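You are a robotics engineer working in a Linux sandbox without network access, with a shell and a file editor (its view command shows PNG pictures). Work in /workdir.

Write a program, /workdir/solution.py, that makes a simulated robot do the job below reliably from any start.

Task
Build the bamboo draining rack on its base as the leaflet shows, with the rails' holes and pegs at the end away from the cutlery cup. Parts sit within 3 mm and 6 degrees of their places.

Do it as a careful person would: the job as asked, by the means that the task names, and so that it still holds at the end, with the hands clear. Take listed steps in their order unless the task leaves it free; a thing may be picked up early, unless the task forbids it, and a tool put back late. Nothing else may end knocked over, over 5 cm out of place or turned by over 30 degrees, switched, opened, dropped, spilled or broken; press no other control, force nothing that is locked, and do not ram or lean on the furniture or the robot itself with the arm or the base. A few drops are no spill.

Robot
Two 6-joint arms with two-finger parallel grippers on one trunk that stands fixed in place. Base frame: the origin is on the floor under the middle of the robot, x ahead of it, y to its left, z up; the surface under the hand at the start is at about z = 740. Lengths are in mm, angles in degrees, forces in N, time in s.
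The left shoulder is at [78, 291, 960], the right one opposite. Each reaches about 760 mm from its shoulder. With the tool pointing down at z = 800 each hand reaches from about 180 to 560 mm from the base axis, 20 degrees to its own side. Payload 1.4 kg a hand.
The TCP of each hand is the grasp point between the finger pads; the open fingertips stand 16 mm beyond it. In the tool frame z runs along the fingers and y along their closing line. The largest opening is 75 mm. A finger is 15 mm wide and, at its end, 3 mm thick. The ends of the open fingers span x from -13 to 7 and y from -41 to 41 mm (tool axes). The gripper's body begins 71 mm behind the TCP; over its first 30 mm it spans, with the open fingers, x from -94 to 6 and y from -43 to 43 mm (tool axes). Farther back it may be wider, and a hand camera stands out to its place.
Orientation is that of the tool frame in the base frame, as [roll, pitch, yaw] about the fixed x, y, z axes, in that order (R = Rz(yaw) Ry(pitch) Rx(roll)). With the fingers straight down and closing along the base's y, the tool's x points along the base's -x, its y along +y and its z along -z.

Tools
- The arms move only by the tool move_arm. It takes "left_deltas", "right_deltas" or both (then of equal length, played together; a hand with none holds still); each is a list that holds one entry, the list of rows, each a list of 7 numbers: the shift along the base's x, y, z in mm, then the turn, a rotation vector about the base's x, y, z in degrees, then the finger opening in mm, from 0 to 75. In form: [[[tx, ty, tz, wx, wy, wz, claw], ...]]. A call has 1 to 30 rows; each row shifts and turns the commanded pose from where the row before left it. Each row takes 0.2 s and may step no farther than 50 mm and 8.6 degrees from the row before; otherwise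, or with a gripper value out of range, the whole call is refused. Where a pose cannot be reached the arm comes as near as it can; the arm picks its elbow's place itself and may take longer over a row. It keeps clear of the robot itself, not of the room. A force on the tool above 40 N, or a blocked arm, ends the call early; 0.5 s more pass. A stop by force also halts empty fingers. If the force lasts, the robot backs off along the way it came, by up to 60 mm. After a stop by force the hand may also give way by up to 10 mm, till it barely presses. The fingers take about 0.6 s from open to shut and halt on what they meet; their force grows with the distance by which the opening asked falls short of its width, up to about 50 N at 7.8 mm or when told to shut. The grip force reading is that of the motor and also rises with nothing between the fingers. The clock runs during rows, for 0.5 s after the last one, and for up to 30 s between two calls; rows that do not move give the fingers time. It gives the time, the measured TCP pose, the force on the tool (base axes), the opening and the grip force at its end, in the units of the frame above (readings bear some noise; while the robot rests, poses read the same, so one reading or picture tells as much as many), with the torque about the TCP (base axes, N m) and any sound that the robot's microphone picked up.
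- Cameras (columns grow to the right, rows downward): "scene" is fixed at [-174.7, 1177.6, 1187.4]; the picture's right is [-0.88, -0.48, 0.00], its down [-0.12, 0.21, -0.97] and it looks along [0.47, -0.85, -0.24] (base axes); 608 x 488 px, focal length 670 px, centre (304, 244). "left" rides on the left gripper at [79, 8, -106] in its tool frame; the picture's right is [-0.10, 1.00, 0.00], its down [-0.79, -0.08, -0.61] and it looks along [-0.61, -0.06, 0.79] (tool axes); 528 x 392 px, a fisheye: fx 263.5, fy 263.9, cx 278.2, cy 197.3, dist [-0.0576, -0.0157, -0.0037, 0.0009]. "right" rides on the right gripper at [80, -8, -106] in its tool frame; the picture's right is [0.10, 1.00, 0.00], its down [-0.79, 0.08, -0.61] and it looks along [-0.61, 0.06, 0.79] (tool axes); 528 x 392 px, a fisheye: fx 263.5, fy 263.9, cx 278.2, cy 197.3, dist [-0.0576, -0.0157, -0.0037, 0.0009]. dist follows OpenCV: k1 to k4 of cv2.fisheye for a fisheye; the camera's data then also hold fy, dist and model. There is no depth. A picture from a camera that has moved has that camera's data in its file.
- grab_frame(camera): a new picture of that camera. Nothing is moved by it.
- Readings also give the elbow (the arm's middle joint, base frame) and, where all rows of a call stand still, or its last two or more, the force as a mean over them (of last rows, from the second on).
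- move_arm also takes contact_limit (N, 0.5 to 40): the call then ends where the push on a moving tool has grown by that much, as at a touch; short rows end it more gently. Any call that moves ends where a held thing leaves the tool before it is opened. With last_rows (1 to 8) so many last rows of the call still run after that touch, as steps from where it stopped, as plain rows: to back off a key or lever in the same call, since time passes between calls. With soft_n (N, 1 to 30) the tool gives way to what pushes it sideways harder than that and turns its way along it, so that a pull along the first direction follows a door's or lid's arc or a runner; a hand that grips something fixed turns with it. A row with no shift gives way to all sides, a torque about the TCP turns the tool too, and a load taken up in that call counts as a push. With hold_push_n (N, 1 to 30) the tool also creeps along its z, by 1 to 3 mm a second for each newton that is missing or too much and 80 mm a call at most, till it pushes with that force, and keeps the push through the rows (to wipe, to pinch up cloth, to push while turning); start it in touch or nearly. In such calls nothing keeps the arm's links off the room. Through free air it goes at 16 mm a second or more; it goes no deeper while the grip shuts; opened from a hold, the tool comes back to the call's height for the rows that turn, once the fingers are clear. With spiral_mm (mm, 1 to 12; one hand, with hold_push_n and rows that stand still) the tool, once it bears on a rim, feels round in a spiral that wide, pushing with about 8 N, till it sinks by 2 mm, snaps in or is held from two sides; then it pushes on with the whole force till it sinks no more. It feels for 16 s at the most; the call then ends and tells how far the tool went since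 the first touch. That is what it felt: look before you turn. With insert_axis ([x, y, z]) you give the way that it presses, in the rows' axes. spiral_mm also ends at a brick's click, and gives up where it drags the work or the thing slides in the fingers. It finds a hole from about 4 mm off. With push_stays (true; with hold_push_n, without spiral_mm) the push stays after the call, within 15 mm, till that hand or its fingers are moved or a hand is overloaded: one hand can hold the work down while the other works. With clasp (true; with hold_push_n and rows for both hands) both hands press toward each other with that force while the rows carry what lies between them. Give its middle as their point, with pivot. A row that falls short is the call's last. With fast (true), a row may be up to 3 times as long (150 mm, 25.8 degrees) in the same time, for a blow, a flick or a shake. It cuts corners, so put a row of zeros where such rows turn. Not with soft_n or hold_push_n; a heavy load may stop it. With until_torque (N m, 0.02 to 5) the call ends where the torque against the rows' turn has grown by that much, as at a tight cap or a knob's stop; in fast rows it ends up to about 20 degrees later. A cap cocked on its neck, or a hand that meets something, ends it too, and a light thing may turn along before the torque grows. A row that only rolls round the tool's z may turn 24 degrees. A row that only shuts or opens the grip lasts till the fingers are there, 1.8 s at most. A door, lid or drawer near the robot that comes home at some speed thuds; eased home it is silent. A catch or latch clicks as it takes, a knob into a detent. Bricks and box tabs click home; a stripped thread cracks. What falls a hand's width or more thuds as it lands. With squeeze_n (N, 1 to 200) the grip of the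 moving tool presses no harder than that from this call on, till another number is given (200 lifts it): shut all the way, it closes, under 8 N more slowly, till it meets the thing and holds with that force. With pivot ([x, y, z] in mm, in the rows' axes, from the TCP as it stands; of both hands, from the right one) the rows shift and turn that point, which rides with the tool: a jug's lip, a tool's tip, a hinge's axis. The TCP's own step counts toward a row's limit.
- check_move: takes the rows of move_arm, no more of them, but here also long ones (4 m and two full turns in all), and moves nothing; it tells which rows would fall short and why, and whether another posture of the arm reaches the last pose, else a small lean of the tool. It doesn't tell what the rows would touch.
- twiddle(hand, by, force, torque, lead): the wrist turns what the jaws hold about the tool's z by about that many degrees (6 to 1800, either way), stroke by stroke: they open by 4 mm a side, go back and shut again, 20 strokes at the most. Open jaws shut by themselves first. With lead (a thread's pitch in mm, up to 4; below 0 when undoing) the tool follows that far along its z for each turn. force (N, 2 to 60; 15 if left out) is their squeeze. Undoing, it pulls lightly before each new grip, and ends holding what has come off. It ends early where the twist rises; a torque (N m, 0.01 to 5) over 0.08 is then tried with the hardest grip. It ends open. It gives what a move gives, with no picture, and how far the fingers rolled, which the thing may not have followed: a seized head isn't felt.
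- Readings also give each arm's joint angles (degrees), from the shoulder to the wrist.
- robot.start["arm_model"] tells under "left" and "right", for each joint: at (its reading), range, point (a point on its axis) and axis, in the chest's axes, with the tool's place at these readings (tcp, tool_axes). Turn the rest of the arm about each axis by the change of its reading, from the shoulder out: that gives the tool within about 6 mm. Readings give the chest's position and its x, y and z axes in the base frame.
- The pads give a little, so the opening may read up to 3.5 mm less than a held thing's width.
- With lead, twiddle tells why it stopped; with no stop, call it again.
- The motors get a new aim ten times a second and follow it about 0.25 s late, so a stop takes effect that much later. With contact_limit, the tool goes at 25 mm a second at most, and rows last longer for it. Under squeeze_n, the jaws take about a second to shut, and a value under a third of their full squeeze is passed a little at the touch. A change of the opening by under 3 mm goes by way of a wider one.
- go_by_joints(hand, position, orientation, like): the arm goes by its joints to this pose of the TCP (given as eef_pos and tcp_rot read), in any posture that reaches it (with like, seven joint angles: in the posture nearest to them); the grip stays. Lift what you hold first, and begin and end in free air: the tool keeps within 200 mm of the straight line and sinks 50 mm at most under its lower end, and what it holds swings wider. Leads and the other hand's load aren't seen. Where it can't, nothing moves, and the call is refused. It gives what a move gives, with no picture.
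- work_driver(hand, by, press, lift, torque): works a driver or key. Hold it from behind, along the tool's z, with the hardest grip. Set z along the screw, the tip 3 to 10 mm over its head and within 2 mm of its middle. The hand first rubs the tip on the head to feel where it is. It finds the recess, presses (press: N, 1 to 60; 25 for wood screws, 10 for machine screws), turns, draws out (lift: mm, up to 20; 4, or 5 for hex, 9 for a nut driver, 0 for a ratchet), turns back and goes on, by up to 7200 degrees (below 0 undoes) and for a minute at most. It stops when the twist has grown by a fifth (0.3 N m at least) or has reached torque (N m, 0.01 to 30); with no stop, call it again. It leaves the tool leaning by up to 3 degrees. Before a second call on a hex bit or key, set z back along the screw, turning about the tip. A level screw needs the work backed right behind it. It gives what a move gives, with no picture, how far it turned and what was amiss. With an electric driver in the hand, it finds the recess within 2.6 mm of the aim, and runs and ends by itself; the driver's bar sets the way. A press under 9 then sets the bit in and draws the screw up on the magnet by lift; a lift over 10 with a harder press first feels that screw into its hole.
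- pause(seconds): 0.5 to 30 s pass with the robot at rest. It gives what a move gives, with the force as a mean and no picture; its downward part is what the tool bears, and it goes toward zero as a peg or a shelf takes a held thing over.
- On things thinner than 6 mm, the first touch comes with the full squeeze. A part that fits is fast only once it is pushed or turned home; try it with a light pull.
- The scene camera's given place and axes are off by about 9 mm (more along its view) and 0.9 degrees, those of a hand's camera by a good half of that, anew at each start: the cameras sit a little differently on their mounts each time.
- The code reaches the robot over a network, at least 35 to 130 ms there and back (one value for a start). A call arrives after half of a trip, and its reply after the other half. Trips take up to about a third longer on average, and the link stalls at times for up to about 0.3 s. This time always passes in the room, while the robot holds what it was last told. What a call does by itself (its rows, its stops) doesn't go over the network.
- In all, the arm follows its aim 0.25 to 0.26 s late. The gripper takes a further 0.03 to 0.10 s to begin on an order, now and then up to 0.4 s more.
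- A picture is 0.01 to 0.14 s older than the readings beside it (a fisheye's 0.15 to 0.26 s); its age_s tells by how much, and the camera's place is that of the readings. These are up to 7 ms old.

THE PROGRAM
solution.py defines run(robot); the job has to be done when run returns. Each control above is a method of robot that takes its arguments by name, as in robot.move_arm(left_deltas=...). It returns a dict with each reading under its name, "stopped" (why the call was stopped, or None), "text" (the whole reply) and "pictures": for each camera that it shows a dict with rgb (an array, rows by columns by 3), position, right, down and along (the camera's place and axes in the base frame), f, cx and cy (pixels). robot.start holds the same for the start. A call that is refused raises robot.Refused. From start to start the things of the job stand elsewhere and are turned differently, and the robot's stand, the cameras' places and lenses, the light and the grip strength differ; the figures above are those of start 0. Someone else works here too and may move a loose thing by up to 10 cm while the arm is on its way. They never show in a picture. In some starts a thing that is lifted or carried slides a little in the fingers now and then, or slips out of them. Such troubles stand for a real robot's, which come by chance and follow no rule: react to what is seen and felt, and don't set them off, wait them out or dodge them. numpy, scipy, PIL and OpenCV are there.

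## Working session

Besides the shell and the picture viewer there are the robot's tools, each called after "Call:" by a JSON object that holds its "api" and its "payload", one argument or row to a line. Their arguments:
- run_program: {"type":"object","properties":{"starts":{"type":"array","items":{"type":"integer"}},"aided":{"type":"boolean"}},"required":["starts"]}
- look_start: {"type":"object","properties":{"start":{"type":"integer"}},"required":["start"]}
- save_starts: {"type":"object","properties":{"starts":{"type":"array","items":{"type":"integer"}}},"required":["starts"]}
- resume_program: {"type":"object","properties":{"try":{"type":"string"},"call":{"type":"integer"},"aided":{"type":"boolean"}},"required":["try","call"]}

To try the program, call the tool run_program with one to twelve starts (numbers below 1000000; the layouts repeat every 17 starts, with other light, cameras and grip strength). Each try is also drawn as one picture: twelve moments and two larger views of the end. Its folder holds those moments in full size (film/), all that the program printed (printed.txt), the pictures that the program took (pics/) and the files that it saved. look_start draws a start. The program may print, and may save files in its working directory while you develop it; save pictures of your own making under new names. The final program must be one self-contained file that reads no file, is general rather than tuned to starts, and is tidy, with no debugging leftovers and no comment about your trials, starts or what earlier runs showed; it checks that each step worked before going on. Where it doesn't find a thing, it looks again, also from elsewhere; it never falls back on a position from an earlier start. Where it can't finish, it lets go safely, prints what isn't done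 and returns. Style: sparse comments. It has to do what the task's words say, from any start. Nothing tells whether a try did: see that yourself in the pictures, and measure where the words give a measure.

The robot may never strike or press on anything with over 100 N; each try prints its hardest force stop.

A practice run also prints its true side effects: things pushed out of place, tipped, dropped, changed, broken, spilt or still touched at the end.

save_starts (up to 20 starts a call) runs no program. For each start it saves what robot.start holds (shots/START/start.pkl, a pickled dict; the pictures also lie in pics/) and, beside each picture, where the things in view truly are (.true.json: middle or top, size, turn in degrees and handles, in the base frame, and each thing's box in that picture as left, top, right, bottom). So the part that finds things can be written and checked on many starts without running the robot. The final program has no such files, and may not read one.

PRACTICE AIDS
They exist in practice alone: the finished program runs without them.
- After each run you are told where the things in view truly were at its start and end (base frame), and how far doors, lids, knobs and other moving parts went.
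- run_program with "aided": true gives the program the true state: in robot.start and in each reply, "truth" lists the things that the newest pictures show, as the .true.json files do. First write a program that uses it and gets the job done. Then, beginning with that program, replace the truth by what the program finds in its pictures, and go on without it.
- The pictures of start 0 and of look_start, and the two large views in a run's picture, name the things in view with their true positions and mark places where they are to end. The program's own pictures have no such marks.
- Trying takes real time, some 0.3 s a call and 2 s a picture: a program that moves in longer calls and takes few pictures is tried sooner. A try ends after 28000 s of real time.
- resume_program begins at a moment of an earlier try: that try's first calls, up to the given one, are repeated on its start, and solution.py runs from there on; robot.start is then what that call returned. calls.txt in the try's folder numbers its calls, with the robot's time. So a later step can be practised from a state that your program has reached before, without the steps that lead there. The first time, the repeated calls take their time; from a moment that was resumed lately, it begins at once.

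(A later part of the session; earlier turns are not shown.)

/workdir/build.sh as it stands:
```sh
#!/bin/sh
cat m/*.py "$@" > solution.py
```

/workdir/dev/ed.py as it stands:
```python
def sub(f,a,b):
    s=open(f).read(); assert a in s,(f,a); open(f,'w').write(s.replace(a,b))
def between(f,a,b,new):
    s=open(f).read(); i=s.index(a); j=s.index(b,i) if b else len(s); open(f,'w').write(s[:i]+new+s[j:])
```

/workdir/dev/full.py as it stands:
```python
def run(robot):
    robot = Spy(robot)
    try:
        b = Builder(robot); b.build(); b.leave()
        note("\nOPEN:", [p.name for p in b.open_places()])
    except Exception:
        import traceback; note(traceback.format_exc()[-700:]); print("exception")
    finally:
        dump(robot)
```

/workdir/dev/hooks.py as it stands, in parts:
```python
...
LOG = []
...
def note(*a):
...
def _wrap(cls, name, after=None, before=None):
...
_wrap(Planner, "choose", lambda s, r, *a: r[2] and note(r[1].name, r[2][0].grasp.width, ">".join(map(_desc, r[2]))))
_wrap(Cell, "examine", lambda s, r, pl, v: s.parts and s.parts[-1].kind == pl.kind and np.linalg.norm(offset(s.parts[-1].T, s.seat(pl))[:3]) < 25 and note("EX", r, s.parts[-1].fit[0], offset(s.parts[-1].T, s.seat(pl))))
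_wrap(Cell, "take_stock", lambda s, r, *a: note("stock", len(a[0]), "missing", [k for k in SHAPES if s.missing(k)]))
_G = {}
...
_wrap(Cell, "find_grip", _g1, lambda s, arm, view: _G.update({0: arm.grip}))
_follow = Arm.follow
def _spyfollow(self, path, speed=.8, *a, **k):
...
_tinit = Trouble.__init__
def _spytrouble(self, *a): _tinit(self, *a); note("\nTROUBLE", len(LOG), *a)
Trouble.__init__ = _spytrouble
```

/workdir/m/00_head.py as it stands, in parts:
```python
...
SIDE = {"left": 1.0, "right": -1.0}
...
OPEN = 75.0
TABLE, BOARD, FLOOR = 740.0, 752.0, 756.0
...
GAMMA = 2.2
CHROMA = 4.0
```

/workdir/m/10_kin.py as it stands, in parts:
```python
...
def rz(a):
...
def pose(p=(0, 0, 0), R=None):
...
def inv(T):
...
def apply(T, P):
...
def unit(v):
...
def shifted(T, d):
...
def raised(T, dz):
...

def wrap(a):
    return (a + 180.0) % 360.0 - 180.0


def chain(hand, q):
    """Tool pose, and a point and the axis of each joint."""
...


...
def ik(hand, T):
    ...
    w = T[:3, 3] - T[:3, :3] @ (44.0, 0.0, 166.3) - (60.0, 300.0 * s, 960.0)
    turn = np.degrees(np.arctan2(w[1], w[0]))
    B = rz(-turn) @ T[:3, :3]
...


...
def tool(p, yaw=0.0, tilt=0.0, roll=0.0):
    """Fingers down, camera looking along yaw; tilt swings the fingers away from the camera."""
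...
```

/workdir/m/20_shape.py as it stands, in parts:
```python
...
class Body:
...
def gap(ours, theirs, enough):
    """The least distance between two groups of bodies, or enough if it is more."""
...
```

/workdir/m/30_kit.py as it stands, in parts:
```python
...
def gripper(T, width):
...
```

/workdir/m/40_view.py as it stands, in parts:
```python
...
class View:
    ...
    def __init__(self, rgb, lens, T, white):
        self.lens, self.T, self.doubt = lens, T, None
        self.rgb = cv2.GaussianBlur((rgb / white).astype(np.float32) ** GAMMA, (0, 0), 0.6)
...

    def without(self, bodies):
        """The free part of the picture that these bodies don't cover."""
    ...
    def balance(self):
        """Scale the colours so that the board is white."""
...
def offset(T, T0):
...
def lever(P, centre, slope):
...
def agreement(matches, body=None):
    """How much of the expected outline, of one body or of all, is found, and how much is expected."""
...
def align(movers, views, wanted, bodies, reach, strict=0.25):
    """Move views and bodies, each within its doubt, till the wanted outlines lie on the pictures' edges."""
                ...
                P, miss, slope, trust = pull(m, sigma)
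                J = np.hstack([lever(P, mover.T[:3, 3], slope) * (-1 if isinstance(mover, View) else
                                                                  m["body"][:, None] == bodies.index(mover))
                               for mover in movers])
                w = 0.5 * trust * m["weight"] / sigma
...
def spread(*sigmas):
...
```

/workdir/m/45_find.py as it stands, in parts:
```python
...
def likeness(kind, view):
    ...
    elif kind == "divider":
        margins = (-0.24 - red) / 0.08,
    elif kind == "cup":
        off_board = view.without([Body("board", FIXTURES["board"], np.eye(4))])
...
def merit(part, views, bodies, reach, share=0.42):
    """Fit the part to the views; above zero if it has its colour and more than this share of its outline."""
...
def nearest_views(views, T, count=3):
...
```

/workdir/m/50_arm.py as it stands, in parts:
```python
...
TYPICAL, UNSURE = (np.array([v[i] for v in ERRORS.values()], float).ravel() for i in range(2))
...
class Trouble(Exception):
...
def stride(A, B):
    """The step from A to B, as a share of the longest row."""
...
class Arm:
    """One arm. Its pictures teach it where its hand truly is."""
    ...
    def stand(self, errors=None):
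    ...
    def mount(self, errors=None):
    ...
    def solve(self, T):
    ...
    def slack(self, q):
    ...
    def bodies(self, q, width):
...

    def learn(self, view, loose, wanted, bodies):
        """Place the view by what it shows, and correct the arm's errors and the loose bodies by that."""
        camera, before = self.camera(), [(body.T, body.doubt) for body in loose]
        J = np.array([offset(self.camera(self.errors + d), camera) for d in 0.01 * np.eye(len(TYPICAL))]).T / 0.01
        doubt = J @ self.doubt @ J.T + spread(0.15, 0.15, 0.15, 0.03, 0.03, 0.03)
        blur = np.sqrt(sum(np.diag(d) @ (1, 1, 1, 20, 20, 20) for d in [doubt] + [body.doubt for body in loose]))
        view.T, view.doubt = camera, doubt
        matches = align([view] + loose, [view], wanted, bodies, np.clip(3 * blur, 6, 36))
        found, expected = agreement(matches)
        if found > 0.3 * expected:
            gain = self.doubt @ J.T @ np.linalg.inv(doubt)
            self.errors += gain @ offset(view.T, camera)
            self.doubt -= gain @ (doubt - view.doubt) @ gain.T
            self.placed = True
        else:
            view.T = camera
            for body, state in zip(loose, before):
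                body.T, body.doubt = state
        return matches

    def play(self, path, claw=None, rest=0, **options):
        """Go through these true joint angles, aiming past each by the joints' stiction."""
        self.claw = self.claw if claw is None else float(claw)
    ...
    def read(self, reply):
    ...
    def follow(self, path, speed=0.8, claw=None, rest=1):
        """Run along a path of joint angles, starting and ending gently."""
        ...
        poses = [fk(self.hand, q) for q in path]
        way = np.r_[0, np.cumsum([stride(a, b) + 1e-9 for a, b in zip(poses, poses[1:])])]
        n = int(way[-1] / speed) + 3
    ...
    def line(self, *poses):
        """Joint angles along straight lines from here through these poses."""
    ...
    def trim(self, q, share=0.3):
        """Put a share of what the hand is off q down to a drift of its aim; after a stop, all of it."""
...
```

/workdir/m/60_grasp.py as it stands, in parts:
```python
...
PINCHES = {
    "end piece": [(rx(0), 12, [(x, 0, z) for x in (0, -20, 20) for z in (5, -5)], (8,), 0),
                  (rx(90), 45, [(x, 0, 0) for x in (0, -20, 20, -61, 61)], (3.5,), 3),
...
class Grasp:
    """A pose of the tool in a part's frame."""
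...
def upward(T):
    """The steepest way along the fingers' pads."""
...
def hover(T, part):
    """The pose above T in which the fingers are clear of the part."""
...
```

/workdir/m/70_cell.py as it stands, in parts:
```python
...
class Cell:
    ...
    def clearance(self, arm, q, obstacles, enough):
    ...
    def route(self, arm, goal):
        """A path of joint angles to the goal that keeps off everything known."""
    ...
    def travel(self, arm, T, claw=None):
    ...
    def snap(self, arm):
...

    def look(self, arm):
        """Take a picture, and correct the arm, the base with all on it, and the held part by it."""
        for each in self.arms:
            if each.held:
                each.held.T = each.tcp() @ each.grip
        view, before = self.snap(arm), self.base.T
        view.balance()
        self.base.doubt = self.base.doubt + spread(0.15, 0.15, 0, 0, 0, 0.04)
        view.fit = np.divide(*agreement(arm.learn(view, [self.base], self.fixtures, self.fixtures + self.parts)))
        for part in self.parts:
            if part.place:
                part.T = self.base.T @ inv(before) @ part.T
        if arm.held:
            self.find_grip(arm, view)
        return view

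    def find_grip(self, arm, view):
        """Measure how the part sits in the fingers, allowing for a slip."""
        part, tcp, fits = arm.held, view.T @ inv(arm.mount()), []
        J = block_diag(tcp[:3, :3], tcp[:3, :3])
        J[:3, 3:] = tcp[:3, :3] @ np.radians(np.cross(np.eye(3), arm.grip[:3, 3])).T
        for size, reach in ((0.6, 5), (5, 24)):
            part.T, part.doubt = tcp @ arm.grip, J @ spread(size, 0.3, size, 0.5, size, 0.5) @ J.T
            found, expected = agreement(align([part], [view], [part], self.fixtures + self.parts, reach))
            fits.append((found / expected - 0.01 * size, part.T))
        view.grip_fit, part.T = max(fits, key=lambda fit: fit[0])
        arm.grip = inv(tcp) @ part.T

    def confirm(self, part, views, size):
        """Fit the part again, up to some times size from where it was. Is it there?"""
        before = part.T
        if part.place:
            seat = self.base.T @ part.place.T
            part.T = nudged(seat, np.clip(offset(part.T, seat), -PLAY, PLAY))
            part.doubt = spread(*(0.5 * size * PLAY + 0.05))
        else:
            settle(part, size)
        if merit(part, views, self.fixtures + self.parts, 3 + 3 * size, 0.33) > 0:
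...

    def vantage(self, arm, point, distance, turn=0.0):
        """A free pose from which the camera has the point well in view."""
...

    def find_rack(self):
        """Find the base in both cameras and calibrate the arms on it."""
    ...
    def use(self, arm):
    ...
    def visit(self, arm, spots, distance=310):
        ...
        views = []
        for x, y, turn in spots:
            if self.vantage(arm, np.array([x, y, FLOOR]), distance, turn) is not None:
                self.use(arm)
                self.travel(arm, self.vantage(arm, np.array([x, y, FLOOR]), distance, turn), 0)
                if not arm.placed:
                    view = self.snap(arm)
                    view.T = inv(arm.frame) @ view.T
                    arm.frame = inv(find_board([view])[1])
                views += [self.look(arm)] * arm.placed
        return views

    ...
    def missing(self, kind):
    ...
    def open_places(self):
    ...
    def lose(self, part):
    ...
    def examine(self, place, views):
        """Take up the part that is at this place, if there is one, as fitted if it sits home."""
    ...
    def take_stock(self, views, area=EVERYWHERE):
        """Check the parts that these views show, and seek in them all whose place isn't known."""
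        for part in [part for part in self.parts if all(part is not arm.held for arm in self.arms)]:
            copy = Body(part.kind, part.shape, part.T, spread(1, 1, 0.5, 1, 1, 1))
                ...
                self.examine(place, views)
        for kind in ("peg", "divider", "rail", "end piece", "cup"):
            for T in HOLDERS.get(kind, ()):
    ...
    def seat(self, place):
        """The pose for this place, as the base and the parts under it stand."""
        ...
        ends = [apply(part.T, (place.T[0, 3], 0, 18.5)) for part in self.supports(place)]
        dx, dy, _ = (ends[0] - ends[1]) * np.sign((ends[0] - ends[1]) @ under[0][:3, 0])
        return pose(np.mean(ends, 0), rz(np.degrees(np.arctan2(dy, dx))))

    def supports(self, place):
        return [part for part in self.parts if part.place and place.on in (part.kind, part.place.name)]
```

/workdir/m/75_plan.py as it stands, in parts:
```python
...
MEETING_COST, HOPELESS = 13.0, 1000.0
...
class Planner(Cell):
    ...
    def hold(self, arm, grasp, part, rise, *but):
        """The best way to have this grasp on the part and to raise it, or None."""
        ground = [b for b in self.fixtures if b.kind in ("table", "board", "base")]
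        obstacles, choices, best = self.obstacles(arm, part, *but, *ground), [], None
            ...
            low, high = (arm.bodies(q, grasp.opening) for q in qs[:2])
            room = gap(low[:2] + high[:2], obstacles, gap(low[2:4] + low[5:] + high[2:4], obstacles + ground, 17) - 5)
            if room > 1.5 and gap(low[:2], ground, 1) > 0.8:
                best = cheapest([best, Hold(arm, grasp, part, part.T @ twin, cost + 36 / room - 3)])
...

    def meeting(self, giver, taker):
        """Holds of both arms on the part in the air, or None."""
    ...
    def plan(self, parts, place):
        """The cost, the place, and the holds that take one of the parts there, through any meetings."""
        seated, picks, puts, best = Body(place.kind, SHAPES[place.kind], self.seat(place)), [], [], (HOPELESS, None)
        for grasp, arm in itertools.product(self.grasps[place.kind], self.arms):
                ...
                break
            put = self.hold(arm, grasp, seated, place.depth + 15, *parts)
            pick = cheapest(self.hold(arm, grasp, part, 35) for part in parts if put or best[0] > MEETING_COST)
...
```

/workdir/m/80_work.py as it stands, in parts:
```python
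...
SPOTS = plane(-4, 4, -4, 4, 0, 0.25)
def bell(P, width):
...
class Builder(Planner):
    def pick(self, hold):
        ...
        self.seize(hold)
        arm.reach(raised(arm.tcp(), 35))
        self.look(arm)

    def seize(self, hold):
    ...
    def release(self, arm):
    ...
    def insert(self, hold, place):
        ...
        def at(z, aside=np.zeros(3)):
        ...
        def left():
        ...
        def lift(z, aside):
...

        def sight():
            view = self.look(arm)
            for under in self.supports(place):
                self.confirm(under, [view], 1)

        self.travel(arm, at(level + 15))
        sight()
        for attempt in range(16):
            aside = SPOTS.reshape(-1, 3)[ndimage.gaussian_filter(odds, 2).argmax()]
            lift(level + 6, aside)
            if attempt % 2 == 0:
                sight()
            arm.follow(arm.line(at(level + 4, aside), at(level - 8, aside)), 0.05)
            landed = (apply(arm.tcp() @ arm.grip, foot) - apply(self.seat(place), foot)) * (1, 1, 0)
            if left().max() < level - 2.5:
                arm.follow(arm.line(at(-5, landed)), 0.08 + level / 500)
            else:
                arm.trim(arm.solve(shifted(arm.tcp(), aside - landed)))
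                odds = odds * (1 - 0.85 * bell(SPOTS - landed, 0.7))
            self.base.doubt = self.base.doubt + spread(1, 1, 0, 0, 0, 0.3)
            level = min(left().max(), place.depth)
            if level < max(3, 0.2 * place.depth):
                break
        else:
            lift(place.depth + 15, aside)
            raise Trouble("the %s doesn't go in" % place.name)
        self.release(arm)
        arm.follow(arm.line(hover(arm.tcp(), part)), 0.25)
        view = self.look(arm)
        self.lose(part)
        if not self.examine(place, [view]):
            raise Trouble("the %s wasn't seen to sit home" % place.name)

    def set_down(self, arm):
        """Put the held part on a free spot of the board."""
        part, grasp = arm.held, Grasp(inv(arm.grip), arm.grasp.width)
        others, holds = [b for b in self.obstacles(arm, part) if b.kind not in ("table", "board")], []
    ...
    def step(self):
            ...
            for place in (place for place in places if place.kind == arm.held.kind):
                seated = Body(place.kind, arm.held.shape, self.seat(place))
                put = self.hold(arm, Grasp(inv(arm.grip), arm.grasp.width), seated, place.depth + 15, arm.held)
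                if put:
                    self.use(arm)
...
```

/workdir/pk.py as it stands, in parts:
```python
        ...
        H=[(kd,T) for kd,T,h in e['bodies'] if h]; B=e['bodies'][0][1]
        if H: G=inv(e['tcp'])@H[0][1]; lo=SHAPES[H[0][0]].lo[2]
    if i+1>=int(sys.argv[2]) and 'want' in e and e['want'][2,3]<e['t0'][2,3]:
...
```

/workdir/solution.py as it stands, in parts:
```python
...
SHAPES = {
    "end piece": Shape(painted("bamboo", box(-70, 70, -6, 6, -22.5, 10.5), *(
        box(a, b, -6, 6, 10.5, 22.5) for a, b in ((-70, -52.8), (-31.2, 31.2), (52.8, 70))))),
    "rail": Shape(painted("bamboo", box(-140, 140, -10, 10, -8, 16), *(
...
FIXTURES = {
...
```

View /workdir/v/a.png

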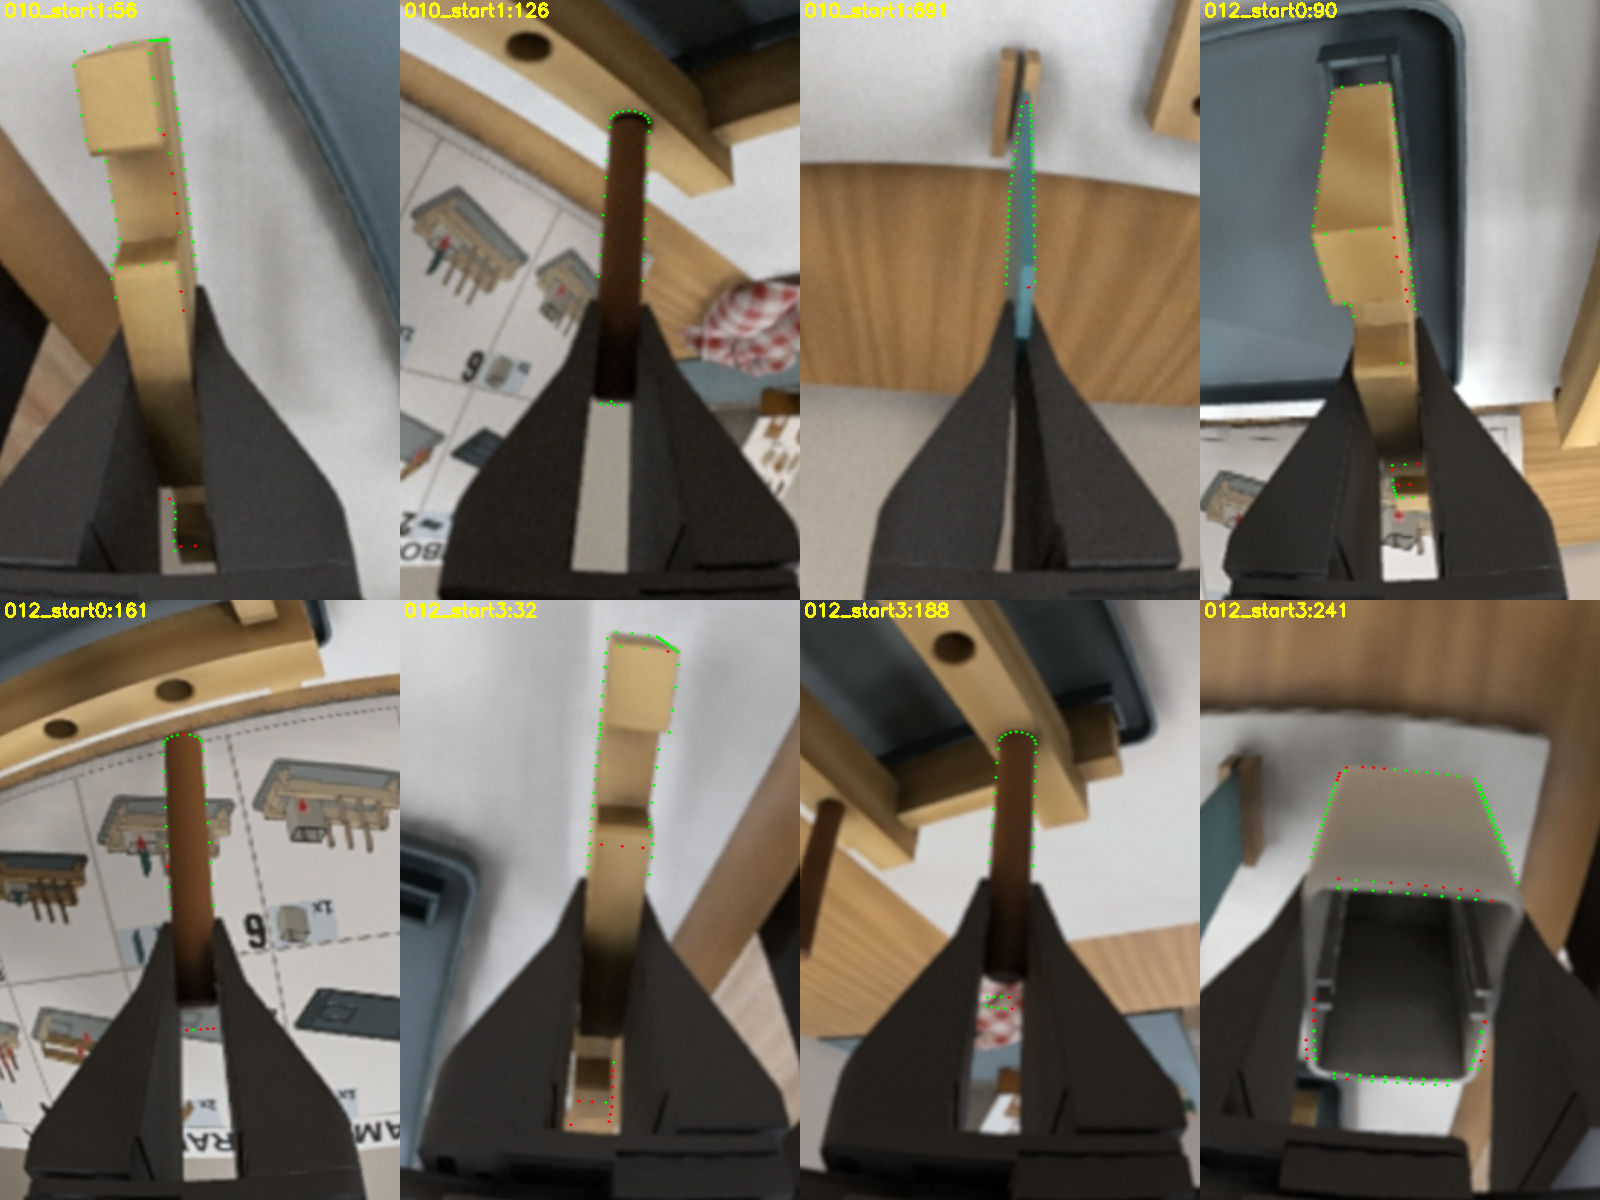

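```bash
cd /workdir && cat > /tmp/e.py <<'E'
exec(open('dev/ed.py').read())
# view
sub('m/40_view.py','''                J = np.hstack([lever(P, mover.T[:3, 3], slope) * (-1 if isinstance(mover, View) else
                                                                  m["body"][:, None] == bodies.index(mover))
                               for mover in movers])''','''                signs = [m["body"][:, None] == bodies.index(mover) if mover in bodies else -1 * (mover is m["view"])
                         for mover in movers]
                J = np.hstack([sign * lever(P, mover.T[:3, 3], slope) for mover, sign in zip(movers, signs)])''')
sub('m/40_view.py',"self.lens, self.T, self.doubt = lens, T, None","self.lens, self.T, self.doubt, self.fit = lens, T, None, 0.0")
sub('m/00_head.py',"CHROMA = 4.0\n","CHROMA = 4.0\nFAIR_FIT, GOOD_FIT = 0.36, 0.55\n")
# find
sub('m/45_find.py',"        margins = (-0.24 - red) / 0.08,\n","""        off_base = view.without([Body("base", FIXTURES["base"], np.eye(4))])
        margins = (0.12 * off_base - 0.24 - red) / 0.08,
""")
# arm
between('m/50_arm.py','    def learn(self','    def play(self','''    def learn(self, view, loose, wanted, bodies):
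        """Place the view by what it shows, and correct the arm's errors and the loose body by that."""
        camera, before = self.camera(), (loose.T, loose.doubt)
        J = np.array([offset(self.camera(self.errors + d), camera) for d in 0.01 * np.eye(len(TYPICAL))]).T / 0.01
        doubt = J @ self.doubt @ J.T + spread(0.15, 0.15, 0.15, 0.03, 0.03, 0.03)
        blur = np.sqrt(np.diag(doubt + loose.doubt) @ (1, 1, 1, 20, 20, 20))
        best = camera, doubt, *before
        for reach in (6, 16, 36):
            if view.fit < GOOD_FIT or blur > reach / 3:
                view.T, view.doubt, loose.T, loose.doubt = camera, doubt, *before
                found, expected = agreement(align([view, loose], [view], wanted, bodies, reach))
                jump = offset(view.T, camera)
                fit = (found - 0.2 * jump @ np.linalg.solve(doubt, jump)) / expected
                if fit > max(view.fit + 0.02, FAIR_FIT):
                    view.fit, best = fit, (view.T, view.doubt, loose.T, loose.doubt)
        view.T, view.doubt, loose.T, loose.doubt = best
        gain = self.doubt @ J.T @ np.linalg.inv(doubt)
        self.errors += gain @ offset(view.T, camera)
        self.doubt -= gain @ (doubt - view.doubt) @ gain.T
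        self.placed |= view.fit > 0

''')
sub('m/50_arm.py','''        way = np.r_[0, np.cumsum([stride(a, b) + 1e-9 for a, b in zip(poses, poses[1:])])]''','''        steps = np.maximum(list(map(stride, poses, poses[1:])), np.abs(np.diff(path, axis=0)).max(1) / 9)
        way = np.r_[0, np.cumsum(steps + 1e-9)]''')
# cell
between('m/70_cell.py','    def look(self','    def confirm','''    def look(self, arm):
        """Take a picture, and correct the arm and the base with all on it by it."""
        before = self.base.T
        self.base.doubt = self.base.doubt + spread(0.15, 0.15, 0, 0, 0, 0.04)
        self.carry()
        for _ in range(2):
            view = self.snap(arm)
            view.balance()
            arm.learn(view, self.base, self.fixtures, self.fixtures + self.parts)
            if view.fit:
                break
        for part in self.parts:
            if part.place:
                part.T = self.base.T @ inv(before) @ part.T
        self.carry()
        return view

    def carry(self):
        for arm in self.arms:
            if arm.held:
                arm.held.T = arm.tcp() @ arm.grip

    def find_grip(self, arm, views):
        """Measure how the part sits in the fingers; a slide shows well only in a second view."""
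        part, tcp, fits = arm.held, views[0].T @ inv(arm.mount()), []
        J = block_diag(tcp[:3, :3], tcp[:3, :3])
        J[:3, 3:] = tcp[:3, :3] @ np.radians(np.cross(np.eye(3), arm.grip[:3, 3])).T
        for drop, size, reach in ((0, 1, 5), (0, 4, 10), (7, 4, 10), (4, 8, 24)):
            part.T = shifted(tcp @ arm.grip, -drop * upward(tcp))
            part.doubt = J @ spread(size, 0.3, size, 0.5, size, 0.5) @ J.T
            matches = align([part], views, [part], self.fixtures + self.parts, reach, 0.05)
            fit = sum(found / (expected + 10) for found, expected in (agreement([m]) for m in matches))
            fits.append((fit - 0.03 * np.sqrt(size), part.T))
        part.T = max(fits, key=lambda fit: fit[0])[1]
        arm.grip = inv(tcp) @ part.T

''')
between('m/70_cell.py','    def vantage(self','    def find_rack','''    def vantage(self, arm, point, distance, heading, slant, obstacles):
        """A free pose from which the camera has the point well in view, or None."""
        for yaw, tilt, more in sorted(itertools.product((0, -20, 20, -45, 45, -80, 80), range(-20, 61, 10), (0, 60)),
                                      key=lambda a: abs(a[0]) + abs(a[1] - slant) + a[2] / 2):
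            back = (distance + more) * np.array([0.31, 0, -0.95]) + (-80, 0, 106)
            T = tool(point, heading + yaw, tilt) @ pose(back)
            q = arm.solve(T)
            if arm.slack(q) > 4 and self.clearance(arm, q, obstacles, 30) >= 30:
                return T
        return None

    def post_watch(self, arm):
        """Set the other hand to look at this one's part from the side. Which arms see it then?"""
        other, tcp = self.other(arm), arm.tcp()
        across = tcp[:2, 1] * np.sign(tcp[:2, 1] @ (1, SIDE[arm.hand]))
        postures = [q for q in (arm.solve(raised(tcp, z)) for z in (-60, 0, 40)) if q is not None]
        obstacles = self.obstacles(other) + [body for q in postures for body in arm.bodies(q, OPEN)]
        T = self.vantage(other, (tcp @ arm.grip)[:3, 3], 280, bearing(across), 30, obstacles)
        if T is None or self.route(other, other.solve(T)) is None:
            return [arm]
        self.travel(other, T, 0)
        return [arm, other]

''')
between('m/70_cell.py','        for x, y, turn in spots:','                if not arm.placed','''        for x, y, turn in spots:
            heading = 0.6 * bearing((x, y) - (arm.stand() @ arm.shoulder)[:2, 3]) + turn
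            T = self.vantage(arm, (x, y, FLOOR), distance, heading, -8, self.obstacles(arm, arm.held))
            if T is not None:
                self.use(arm)
                self.travel(arm, T, 0)
''')
sub('m/70_cell.py','''                views += [self.look(arm)] * arm.placed
        return views''','''                views.append(self.look(arm))
        return [view for view in views if view.fit]''')
between('m/10_kin.py','def wrap(a)','def chain','''def bearing(v):
    return np.degrees(np.arctan2(v[1], v[0]))


''')
sub('m/10_kin.py',"turn = np.degrees(np.arctan2(w[1], w[0]))","turn = bearing(w)")
between('m/70_cell.py','        dx, dy, _ = (ends[0]','    def supports','''        along = ends[0] - ends[1]
        return pose(np.mean(ends, 0), rz(bearing(along * np.sign(along @ under[0][:3, 0]))))

''')
between('m/70_cell.py','        for part in [part for part in self.parts if all(part is not arm.held','        for kind in ("peg", "divider"','''        safe = [arm.held for arm in self.arms] + [under for part in self.parts if part.place
                                                  for under in self.supports(part.place)]
        for part in [part for part in self.parts if part not in safe]:
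            copy = Body(part.kind, part.shape, part.T, spread(1, 1, 0.5, 1, 1, 1))
            rest = [body for body in self.fixtures + self.parts if body is not part]
            gone = merit(copy, nearest_views(views, part.T), rest + [copy], 5, 0.25) <= 0 and copy.shown > 25
            if gone or not part.place and any(np.linalg.norm(offset(part.T, self.seat(place))[:3]) < 8
                                              for place in self.open_places() if place.kind == part.kind):
                self.lose(part)
        for place in self.open_places():
            near = [part for part in self.parts if part.kind == place.kind
                    and np.linalg.norm(offset(part.T, self.seat(place))[:3]) < 25]
            if self.missing(place.kind) and not near and (place.on == "base" or self.supports(place)):
                self.examine(place, views)
''')
# plan
sub('m/75_plan.py','''        ground = [b for b in self.fixtures if b.kind in ("table", "board", "base")]''','''        ground = [b for b in self.fixtures if b.kind in ("table", "board") or b is self.base and not part.place]''')
sub('m/75_plan.py','''            room = gap(low[:2] + high[:2], obstacles, gap(low[2:4] + low[5:] + high[2:4], obstacles + ground, 17) - 5)
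            if room > 1.5 and gap(low[:2], ground, 1) > 0.8:''','''            fingers = low[:2] + gripper(low[2].T, grasp.width)[:2]
            room = gap(fingers + high[:2], obstacles, gap(low[2:4] + low[5:] + high[2:4], obstacles + ground, 17) - 5)
            if room > (3 if part.place else 1.5) and gap(fingers, ground, 1) > 0.8:''')
sub('m/75_plan.py','''        seated, picks, puts, best = Body(place.kind, SHAPES[place.kind], self.seat(place)), [], [], (HOPELESS, None)''','''        picks, puts, best = [], [], (HOPELESS, None)''')
sub('m/75_plan.py',"put = self.hold(arm, grasp, seated, place.depth + 15, *parts)","put = self.put(arm, grasp, place, *parts)")
sub('m/75_plan.py','''    def meeting(self''','''    def put(self, arm, grasp, place, *but):
        seated = Body(place.kind, SHAPES[place.kind], self.seat(place))
        seated.place = place
        return self.hold(arm, grasp, seated, place.depth + 20, *but)

    def meeting(self''')
sub('m/60_grasp.py',"for x in (0, -20, 20) for z in (5, -5)]","for x in (0, -20, 20) for z in (10, 3, -5)]")
# work
sub('m/80_work.py','''                seated = Body(place.kind, arm.held.shape, self.seat(place))
                put = self.hold(arm, Grasp(inv(arm.grip), arm.grasp.width), seated, place.depth + 15, arm.held)
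''','''                put = self.put(arm, Grasp(inv(arm.grip), arm.grasp.width), place, arm.held)
''')
sub('m/80_work.py','''        arm.reach(raised(arm.tcp(), 35))
        self.look(arm)
''','''        arm.reach(raised(arm.tcp(), 35))
''')
sub('m/80_work.py','''        self.use(arm)
        self.look(arm)

    def insert''','''        self.use(arm)

    def insert''')
between('m/80_work.py','        def sight():','    def set_down','''        def sight():
            views = [self.look(each) for each in watchers]
            self.find_grip(arm, views)
            for under in self.supports(place):
                self.confirm(under, views, 1)

        self.travel(arm, at(level + 20))
        watchers = self.post_watch(arm)
        sight()
        for attempt in range(14):
            aside = SPOTS.reshape(-1, 3)[ndimage.gaussian_filter(odds, 2).argmax()]
            lift(level + 6, aside)
            if attempt % 3 == 2:
                sight()
            arm.follow(arm.line(at(level + 4, aside), at(level - 8, aside)), 0.05)
            landed = (apply(arm.tcp() @ arm.grip, foot) - apply(self.seat(place), foot)) * (1, 1, 0)
            if left().max() < level - 2.5:
                arm.follow(arm.line(at(-8, landed / 2)), 0.08 + level / 500)
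            else:
                arm.trim(arm.solve(shifted(arm.tcp(), aside - landed)))
                odds = odds * (1 - 0.85 * bell(SPOTS - landed, 0.7))
            self.base.doubt = self.base.doubt + spread(0.7, 0.7, 0, 0, 0, 0.2)
            if np.abs(left()).max() < (3.5 if place.depth < 50 else 5):
                break
            level = min(left().max(), place.depth) if left().max() > 0 else place.depth
        else:
            lift(place.depth + 15, aside)
            raise Trouble("the %s doesn't go in" % place.name)
        self.release(arm)
        arm.follow(arm.line(hover(arm.tcp(), part)), 0.25)
        views = [self.look(each) for each in watchers]
        self.lose(part)
        if not self.examine(place, views):
            raise Trouble("the %s wasn't seen to sit home" % place.name)

''')
# hooks
between('dev/hooks.py','_G = {}','_follow = Arm.follow','''_G = {}
def _g1(s, r, arm, views):
    d = offset(inv(_G[0] @ inv(arm.grip)), np.eye(4))
    for n, k, e in LOG[-len(views):]: e["bodies"] = [(b.kind, b.T, b is arm.held) for b in s.fixtures + s.parts]
    if np.abs(d).max() > 2 or len(views) < 2: note("GRIP%d" % len(views), len(LOG), d[[0, 2, 4]])
_wrap(Cell, "find_grip", _g1, lambda s, arm, view: _G.update({0: arm.grip}))
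''')
sub('dev/hooks.py','''def _spytrouble(self, *a): _tinit(self, *a); note("\\nTROUBLE", len(LOG), *a)''','''def _spytrouble(self, *a):
    _tinit(self, *a); note("\\nTROUBLE", len(LOG), *a); _G["n"] = _G.get("n", 0) + 1
    if _G["n"] > MAXT: raise KeyError("enough")
MAXT = 4''')
sub('dev/hooks.py','''note("EX", r, s.parts[-1].fit[0], offset(s.parts[-1].T, s.seat(pl))))''','''(note("ok%.1f" % s.parts[-1].fit[0]) if r else note("EX", s.parts[-1].fit[0], offset(s.parts[-1].T, s.seat(pl)))))''')
sub('dev/full.py',"    except Exception:","    except KeyError: pass\n    except Exception:")
for f in ('tr.py',): sub(f,"[5:]","[6:]")
sub('pk.py',"if H: G=","if H and np.linalg.norm(offset(e['tcp'],H[0][1])[:3])<90: G=")
E
python /tmp/e.py; grep -n "wrap(" m/*.py; cat t9.py; cat t7.py
```

```text
exec(open('dev/lib.py').read())
def setup(s,cls=Planner):
    st=pickle.load(open(f'shots/{s}/start.pkl','rb')); c=cls(Fake(st))
    for a in c.arms: a.frame=pose(-origin(s))
    for t in truth0(s):
        if t['name'] in KIND:
            k=KIND[t['name']]; c.parts.append(Body(k,SHAPES[k],pose((*(t['centre']-origin(s))[:2],np.mean(t['foot_top_z'])),rz(t['yaw'])@rx(int(os.environ.get('F',90)) if t['tilt']>80 else 0))))
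    return c
def desc(h):
    T=h.T@h.grasp.T; return '%s t%d y%d c%.0f'%(h.arm.hand[0],np.degrees(np.arctan2(-T[2,0],-T[2,2])),np.degrees(np.arctan2(-T[0,1],T[1,1])),h.cost)
if __name__=='__main__':
  Planner.seat=lambda s,p:p.T
  for s in map(int,sys.argv[1:]):
    c=setup(s); print('==',s,end=' '); t=time.time()
    for pl in PLACES[:int(os.environ.get('N',12))]:
        parts=[p for p in c.parts if p.kind==pl.kind and not p.place]
        _,pl,hs=c.choose(parts,[q for q in PLACES if q.kind==pl.kind and not any(p.place is q for p in c.parts)][:1 if pl.kind=='peg' else 2])
        if hs is None: print('NONE',pl.name); continue
        p=hs[0].part; c.busy=hs[-1].arm; p.T,p.place=pl.T,pl; print(' '+p.kind[0]+'%d'%hs[0].grasp.width,'>'.join(map(desc,hs)),end=';')
    print(' t',round(time.time()-t))
exec(open('dev/lib.py').read())
for s in map(int,sys.argv[1:]):
    V,B=survey(s); K=list(FIX); t=time.time(); o=[]
    for kind,Ts in HOLDERS.items():
        K+=[Body(kind,SHAPES[kind],T,spread(2,2,.5,2,2,2)) for T in Ts]
    for p in K[len(FIX):]: merit(p,nearest_views(V,p.T),K,6); o.append(p.fit)
    print(s,'holders',np.min(o,0))
    for kind in ('rail','rail','end piece','end piece','cup','end piece'):
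        p=seek(kind,V,K)
        if p is None: print('   none',kind,end=''); continue
        b=min((b for b in B if b.kind==kind),key=lambda b:np.linalg.norm(b.T[:3,3]-p.T[:3,3]))
        e=min((offset(p.T,b.T@pose(R=f)) for f in FLIPS[:1 if kind=='rail' else 4]),key=np.linalg.norm)
        if np.abs(e).max()>1.5: print('  ',kind,np.round(e,1),np.array(p.fit),b.tilt,round(p.T[2,2],1))
        K.append(p)
    print(' t',round(time.time()-t))
```

```bash
cd /workdir && sed -i 's/p=seek(kind,V,K)/p=seek(kind,V,K,[],EVERYWHERE)/' t7.py && cat > /tmp/e.py <<'E'
exec(open('dev/ed.py').read())
sub('t9.py',"p=hs[0].part; c.busy=hs[-1].arm; p.T,p.place=pl.T,pl; print(' '+p.kind[0]+'%d'%hs[0].grasp.width,'>'.join(map(desc,hs)),end=';')",
"""p=hs[0].part; h=hs[-1]; a=h.arm; c.use(a); p.T=raised(h.T,pl.depth+20); c.parts.remove(p); c.travel(a,p.T@h.grasp.T,h.grasp.width); c.parts.append(p); a.held,a.grip,a.grasp=p,inv(h.grasp.T),h.grasp
        w=c.post_watch(a); d=p.T[:3,3]-w[-1].camera()[:3,3]; a.held=None
        p.T,p.place=pl.T,pl; print(' '+p.kind[0]+'%d'%hs[0].grasp.width,'>'.join(map(desc,hs)) if os.environ.get('V') else ''.join(h.arm.hand[0] for h in hs)+'%d'%sum(h.cost for h in hs),'w%.1f'%abs(unit(d)@a.tcp()[:3,1]) if len(w)>1 else 'NOW',end=';')""")
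E
python /tmp/e.py; (python t9.py 0 3 5 8 12 13 > /tmp/a.txt 2>&1 &) ; python t7.py 18 22 23 24 25 26 27 28; sleep 45; cat /tmp/a.txt
```

```text
18 holders [ 0.67 54.43  0.87]
   rail [-0.6  0.4  2.5 -0.7 -0.1  0.2] [  0.86 367.86   0.91] 0 1.0
   rail [-0.6 -0.   2.3 -0.9 -0.3  0. ] [  0.82 337.54   0.94] 0 1.0
   end piece [-0.1 -0.6 -0.2  8.5  0.1 -0.8] [  0.71 217.62   0.7 ] 10 1.0
   none end piece t 16
22 holders [ 0.61 50.76  0.9 ]
   none end piece t 17
23 holders [ 0.71 52.95  0.89]
   none end piece t 16
24 holders [ 0.62 52.29  0.89]
   end piece [ 0.7 -1.5  0.3  0.3  2.3 -0.1] [  0.71 211.83   0.98] 90 -0.0
   none end piece t 18
25 holders [ 0.65 61.06  0.73]
   end piece [ 0.8 -1.2 -0.4 -0.4  6.8  0.2] [  0.71 188.19   0.81] 7 1.0
   none end piece t 19
26 holders [ 0.61 58.83  0.78]
   none end piece t 19
27 holders [ 0.59 53.29  0.77]
   rail [ 0.6  1.1  1.3 -4.7 -0.2 -0.5] [  0.8  370.68   0.98] 5 1.0
   none end piece t 20
28 holders [ 0.62 52.33  0.85]
   rail [-0.  -0.2  1.1 -5.7 -0.8  0.2] [  0.73 337.52   0.94] 5 1.0
   none end piece t 16
== 0  e12 ll4 w0.9; e62 rr12 w0.9; r20 ll0 w0.6; r20 ll0 w0.6; p12 ll4 w0.9; p12 ll5 w0.9; p12 ll6 w0.9; p12 ll7 w0.9; p12 rr4 w0.9; p12 rr3 w0.9; c2 rr7 w0.9; d3 rr6 w1.0; t 18
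== 3  e12 rr1 w1.0; e45 rrll4 w0.9; r20 ll0 w0.9; r20 ll2 w0.8; p12 ll4 w0.9; p12 ll5 w0.9; p12 rr3 w0.9; p12 rr3 w0.9; p12 rr3 w0.8; p12 rr2 w0.9; c52 rr4 w0.9; d3 rr3 w1.0; t 18
== 5  e62 rr7 w0.9; e62 ll9 w0.6; r20 ll0 w0.6; r20 ll1 w0.8; p12 ll2 w0.9; p12 ll3 w1.0; p12 ll3 w1.0; p12 ll4 w0.9; p12 ll4 w0.9; p12 rr2 w0.8; c52 rr4 w0.9; d3 rr3 w1.0; t 17
== 8  e12 ll2 w0.9; e12 rr14 w1.0; r20 ll0 w0.9; r20 ll1 w0.9; p12 ll5 w0.9; p12 ll6 w0.9; p12 rr4 w0.9; p12 rr4 w0.9; p12 rr3 w0.9; p12 rr3 w0.9; c2 rr7 w0.9; d3 rr4 w1.0; t 15
== 12  e62 rr7 w0.6; e12 rrll9 w0.9; r20 ll0 w0.8; r20 ll1 w1.0; p12 rr4 w0.9; p12 rr4 w0.9; p12 rr3 w0.9; p12 rr3 w0.9; p12 rr3 w0.9; p12 rr2 w1.0; c52 rr6 w0.9; d3 rr3 w1.0; t 22
== 13  e12 rr0 w0.9; e17 rr15 w0.7; r20 ll0 w0.9; r20 ll6 w0.8; p12 rr4 w0.9; p12 rr3 w0.9; p12 rr3 w1.0; p12 rr3 w0.8; p12 rr2 w0.9; p12 rr2 w0.9; c52 rr4 w0.9; d3 rr3 w1.0; t 17
```

```bash
cd /workdir && ./build.sh dev/hooks.py dev/full.py; python -c "import solution"
```

```text
(no output)
```

Call:
{"api": "run_program", "payload": {
  "starts": [0,29,39,42],
  "aided": true
}}

```text
start 0: the program ran to its end; ended at 552 s after 292 calls; force stops 0; side effects: none; picture: runs/013_start0/film.png
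truly, at the start (base frame, mm): bamboo end piece middle [388.0, -109.0, 774.0], turned 1.0 degrees; drilled bamboo rail middle [454.0, 325.0, 768.0], turned 0.0 degrees; brown peg middle [519.0, -90.0, 794.0], turned 90.0 degrees; brown peg middle [574.0, -90.0, 794.0], turned 90.0 degrees; brown peg middle [519.0, -140.0, 794.0], turned 90.0 degrees; bamboo end piece middle [617.0, -212.0, 762.0], turned 93.0 degrees; drilled bamboo rail middle [492.0, 408.0, 768.0], turned -15.0 degrees; brown peg middle [574.0, -140.0, 794.0], turned 90.0 degrees; brown peg middle [519.0, -190.0, 794.0], turned 90.0 degrees; brown peg middle [574.0, -190.0, 794.0], turned 90.0 degrees; cutlery cup middle [364.0, -210.0, 794.0], turned -90.0 degrees; cup divider middle [439.0, -210.0, 804.0], turned -90.0 degrees; rack base middle [474.0, 115.0, 760.0], turned -90.0 degrees; white parts board middle [454.0, 115.0, 755.0], turned -90.0 degrees; rack leaflet middle [724.0, 92.0, 873.0], turned -91.0 degrees
truly, at the end (base frame, mm): bamboo end piece middle [475.0, 240.0, 778.0], turned 0.0 degrees; drilled bamboo rail middle [517.0, 115.0, 797.0], turned -90.0 degrees; brown peg middle [517.0, 205.0, 837.0], turned 121.0 degrees; brown peg middle [434.0, 205.0, 837.0], turned 75.0 degrees; brown peg middle [517.0, 160.0, 837.0], turned 104.0 degrees; bamboo end piece middle [475.0, -10.0, 778.0], turned 180.0 degrees; drilled bamboo rail middle [434.0, 115.0, 797.0], turned -90.0 degrees; brown peg middle [517.0, 115.0, 837.0], turned 89.0 degrees; brown peg middle [434.0, 161.0, 837.0], turned 90.0 degrees; brown peg middle [434.0, 115.0, 837.0], turned 150.0 degrees; cutlery cup middle [475.0, 47.0, 798.0], turned -90.0 degrees; cup divider middle [475.0, 47.0, 812.0],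 turned -180.0 degrees; rack base middle [475.0, 115.0, 760.0], turned -90.0 degrees; white parts board middle [454.0, 115.0, 755.0], turned -90.0 degrees
no free way for the right arm
cpu 50 s, sim 552 s, calls 292

start 29: the program ran to its end; ended at 579 s after 305 calls; force stops 0; side effects: none; picture: runs/013_start29/film.png
truly, at the start (base frame, mm): bamboo end piece middle [309.0, -331.0, 774.0], turned -97.0 degrees; drilled bamboo rail middle [454.0, 225.0, 768.0], turned 0.0 degrees; brown peg middle [519.0, -190.0, 794.0], turned 90.0 degrees; brown peg middle [574.0, -190.0, 794.0], turned 90.0 degrees; brown peg middle [519.0, -240.0, 794.0], turned 90.0 degrees; bamboo end piece middle [389.0, -240.0, 774.0], turned 180.0 degrees; drilled bamboo rail middle [493.0, 324.0, 768.0], turned 20.0 degrees; brown peg middle [574.0, -240.0, 794.0], turned 90.0 degrees; brown peg middle [519.0, -290.0, 794.0], turned 90.0 degrees; brown peg middle [574.0, -290.0, 794.0], turned 90.0 degrees; cutlery cup middle [364.0, -310.0, 794.0], turned -90.0 degrees; cup divider middle [439.0, -310.0, 804.0], turned -90.0 degrees; rack base middle [474.0, 15.0, 760.0], turned -90.0 degrees; white parts board middle [454.0, 15.0, 755.0], turned -90.0 degrees
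truly, at the end (base frame, mm): bamboo end piece middle [475.0, 141.0, 778.0], turned 0.0 degrees; drilled bamboo rail middle [517.0, 16.0, 797.0], turned -90.0 degrees; brown peg middle [518.0, 61.0, 837.0], turned 105.0 degrees; brown peg middle [518.0, 106.0, 837.0], turned 121.0 degrees; brown peg middle [434.0, 60.0, 837.0], turned 120.0 degrees; bamboo end piece middle [475.0, -109.0, 778.0], turned -180.0 degrees; drilled bamboo rail middle [433.0, 15.0, 797.0], turned -90.0 degrees; brown peg middle [434.0, 105.0, 837.0], turned 135.0 degrees; brown peg middle [518.0, 16.0, 837.0], turned 120.0 degrees; brown peg middle [433.0, 15.0, 837.0], turned 105.0 degrees; cutlery cup middle [475.0, -53.0, 798.0], turned 90.0 degrees; cup divider middle [475.0, -53.0, 812.0], turned 0.0 degrees
cpu 54 s, sim 579 s, calls 305

start 39: the program ran to its end; ended at 791 s after 410 calls; force stops 0; side effects: none; picture: runs/013_start39/film.png
truly, at the start (base frame, mm): bamboo end piece middle [446.0, -221.0, 774.0], turned 5.0 degrees; drilled bamboo rail middle [354.0, 325.0, 768.0], turned 0.0 degrees; brown peg middle [419.0, -90.0, 794.0], turned 90.0 degrees; brown peg middle [474.0, -90.0, 794.0], turned 90.0 degrees; brown peg middle [419.0, -140.0, 794.0], turned 90.0 degrees; bamboo end piece middle [289.0, -140.0, 774.0], turned 180.0 degrees; drilled bamboo rail middle [385.0, 406.0, 768.0], turned 171.0 degrees; brown peg middle [474.0, -140.0, 794.0], turned 90.0 degrees; brown peg middle [419.0, -190.0, 794.0], turned 90.0 degrees; brown peg middle [474.0, -190.0, 794.0], turned 90.0 degrees; cutlery cup middle [264.0, -210.0, 794.0], turned -90.0 degrees; cup divider middle [339.0, -210.0, 804.0], turned -90.0 degrees; rack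 base middle [374.0, 115.0, 760.0], turned -90.0 degrees; white parts board middle [354.0, 115.0, 755.0], turned -90.0 degrees; rack leaflet middle [663.0, 112.0, 873.0], turned -80.0 degrees
truly, at the end (base frame, mm): bamboo end piece middle [375.0, 239.0, 778.0], turned 0.0 degrees; drilled bamboo rail middle [333.0, 114.0, 797.0], turned -90.0 degrees; brown peg middle [418.0, 204.0, 837.0], turned 120.0 degrees; brown peg middle [417.0, 159.0, 837.0], turned 135.0 degrees; brown peg middle [417.0, 114.0, 837.0], turned 135.0 degrees; bamboo end piece middle [375.0, -11.0, 778.0], turned 180.0 degrees; drilled bamboo rail middle [417.0, 114.0, 797.0], turned -90.0 degrees; brown peg middle [333.0, 204.0, 837.0], turned 120.0 degrees; brown peg middle [333.0, 159.0, 837.0], turned 135.0 degrees; brown peg middle [333.0, 114.0, 837.0], turned 150.0 degrees; cutlery cup middle [375.0, 46.0, 798.0], turned -90.0 degrees; cup divider middle [374.0, 46.0, 812.0], turned 180.0 degrees; white parts board middle [354.0, 115.0, 755.0], turned -90.0 degrees; rack base middle [375.0, 115.0, 760.0], turned -90.0 degrees; rack leaflet middle [663.0, 112.0, 873.0], turned -80.0 degrees; red napkin middle [562.0, 630.0, 755.0], its own corners [[611.0, 668.0, 741.0], [665.0, 616.0, 741.0], [514.0, 531.0, 746.0], [480.0, 732.0, 741.0]], 35% lying open
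the left hand missed the rail
the left hand missed the rail
no rail was found
no divider was found
cpu 77 s, sim 791 s, calls 410

start 42: the program ran to its end; ended at 547 s after 300 calls; force stops 0; side effects: none; picture: runs/013_start42/film.png
truly, at the start (base frame, mm): bamboo end piece middle [639.0, -299.0, 770.0], turned 154.0 degrees; drilled bamboo rail middle [454.0, 275.0, 768.0], turned 0.0 degrees; brown peg middle [519.0, -140.0, 794.0], turned 90.0 degrees; brown peg middle [574.0, -140.0, 794.0], turned 90.0 degrees; brown peg middle [519.0, -190.0, 794.0], turned 90.0 degrees; bamboo end piece middle [331.0, -103.0, 774.0], turned 86.0 degrees; drilled bamboo rail middle [454.0, 350.0, 768.0], turned 0.0 degrees; brown peg middle [574.0, -190.0, 794.0], turned 90.0 degrees; brown peg middle [519.0, -240.0, 794.0], turned 90.0 degrees; brown peg middle [574.0, -240.0, 794.0], turned 90.0 degrees; cutlery cup middle [326.0, -268.0, 794.0], turned 129.0 degrees; cup divider middle [439.0, -260.0, 804.0], turned -90.0 degrees; rack base middle [474.0, 65.0, 760.0], turned -90.0 degrees; white parts board middle [454.0, 65.0, 755.0], turned -90.0 degrees
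truly, at the end (base frame, mm): bamboo end piece middle [475.0, 191.0, 778.0], turned -180.0 degrees; drilled bamboo rail middle [518.0, 66.0, 797.0], turned -90.0 degrees; brown peg middle [518.0, 156.0, 837.0], turned 89.0 degrees; brown peg middle [518.0, 111.0, 837.0], turned 121.0 degrees; brown peg middle [434.0, 156.0, 837.0], turned 135.0 degrees; bamboo end piece middle [475.0, -59.0, 778.0], turned 0.0 degrees; drilled bamboo rail middle [433.0, 66.0, 797.0], turned -90.0 degrees; brown peg middle [518.0, 66.0, 837.0], turned 136.0 degrees; brown peg middle [434.0, 112.0, 837.0], turned 135.0 degrees; brown peg middle [434.0, 66.0, 837.0], turned 149.0 degrees; cutlery cup middle [474.0, -3.0, 798.0], turned -90.0 degrees; cup divider middle [474.0, -3.0, 812.0], turned -180.0 degrees; rack base middle [475.0, 66.0, 760.0], turned -90.0 degrees
cpu 45 s, sim 547 s, calls 300
```

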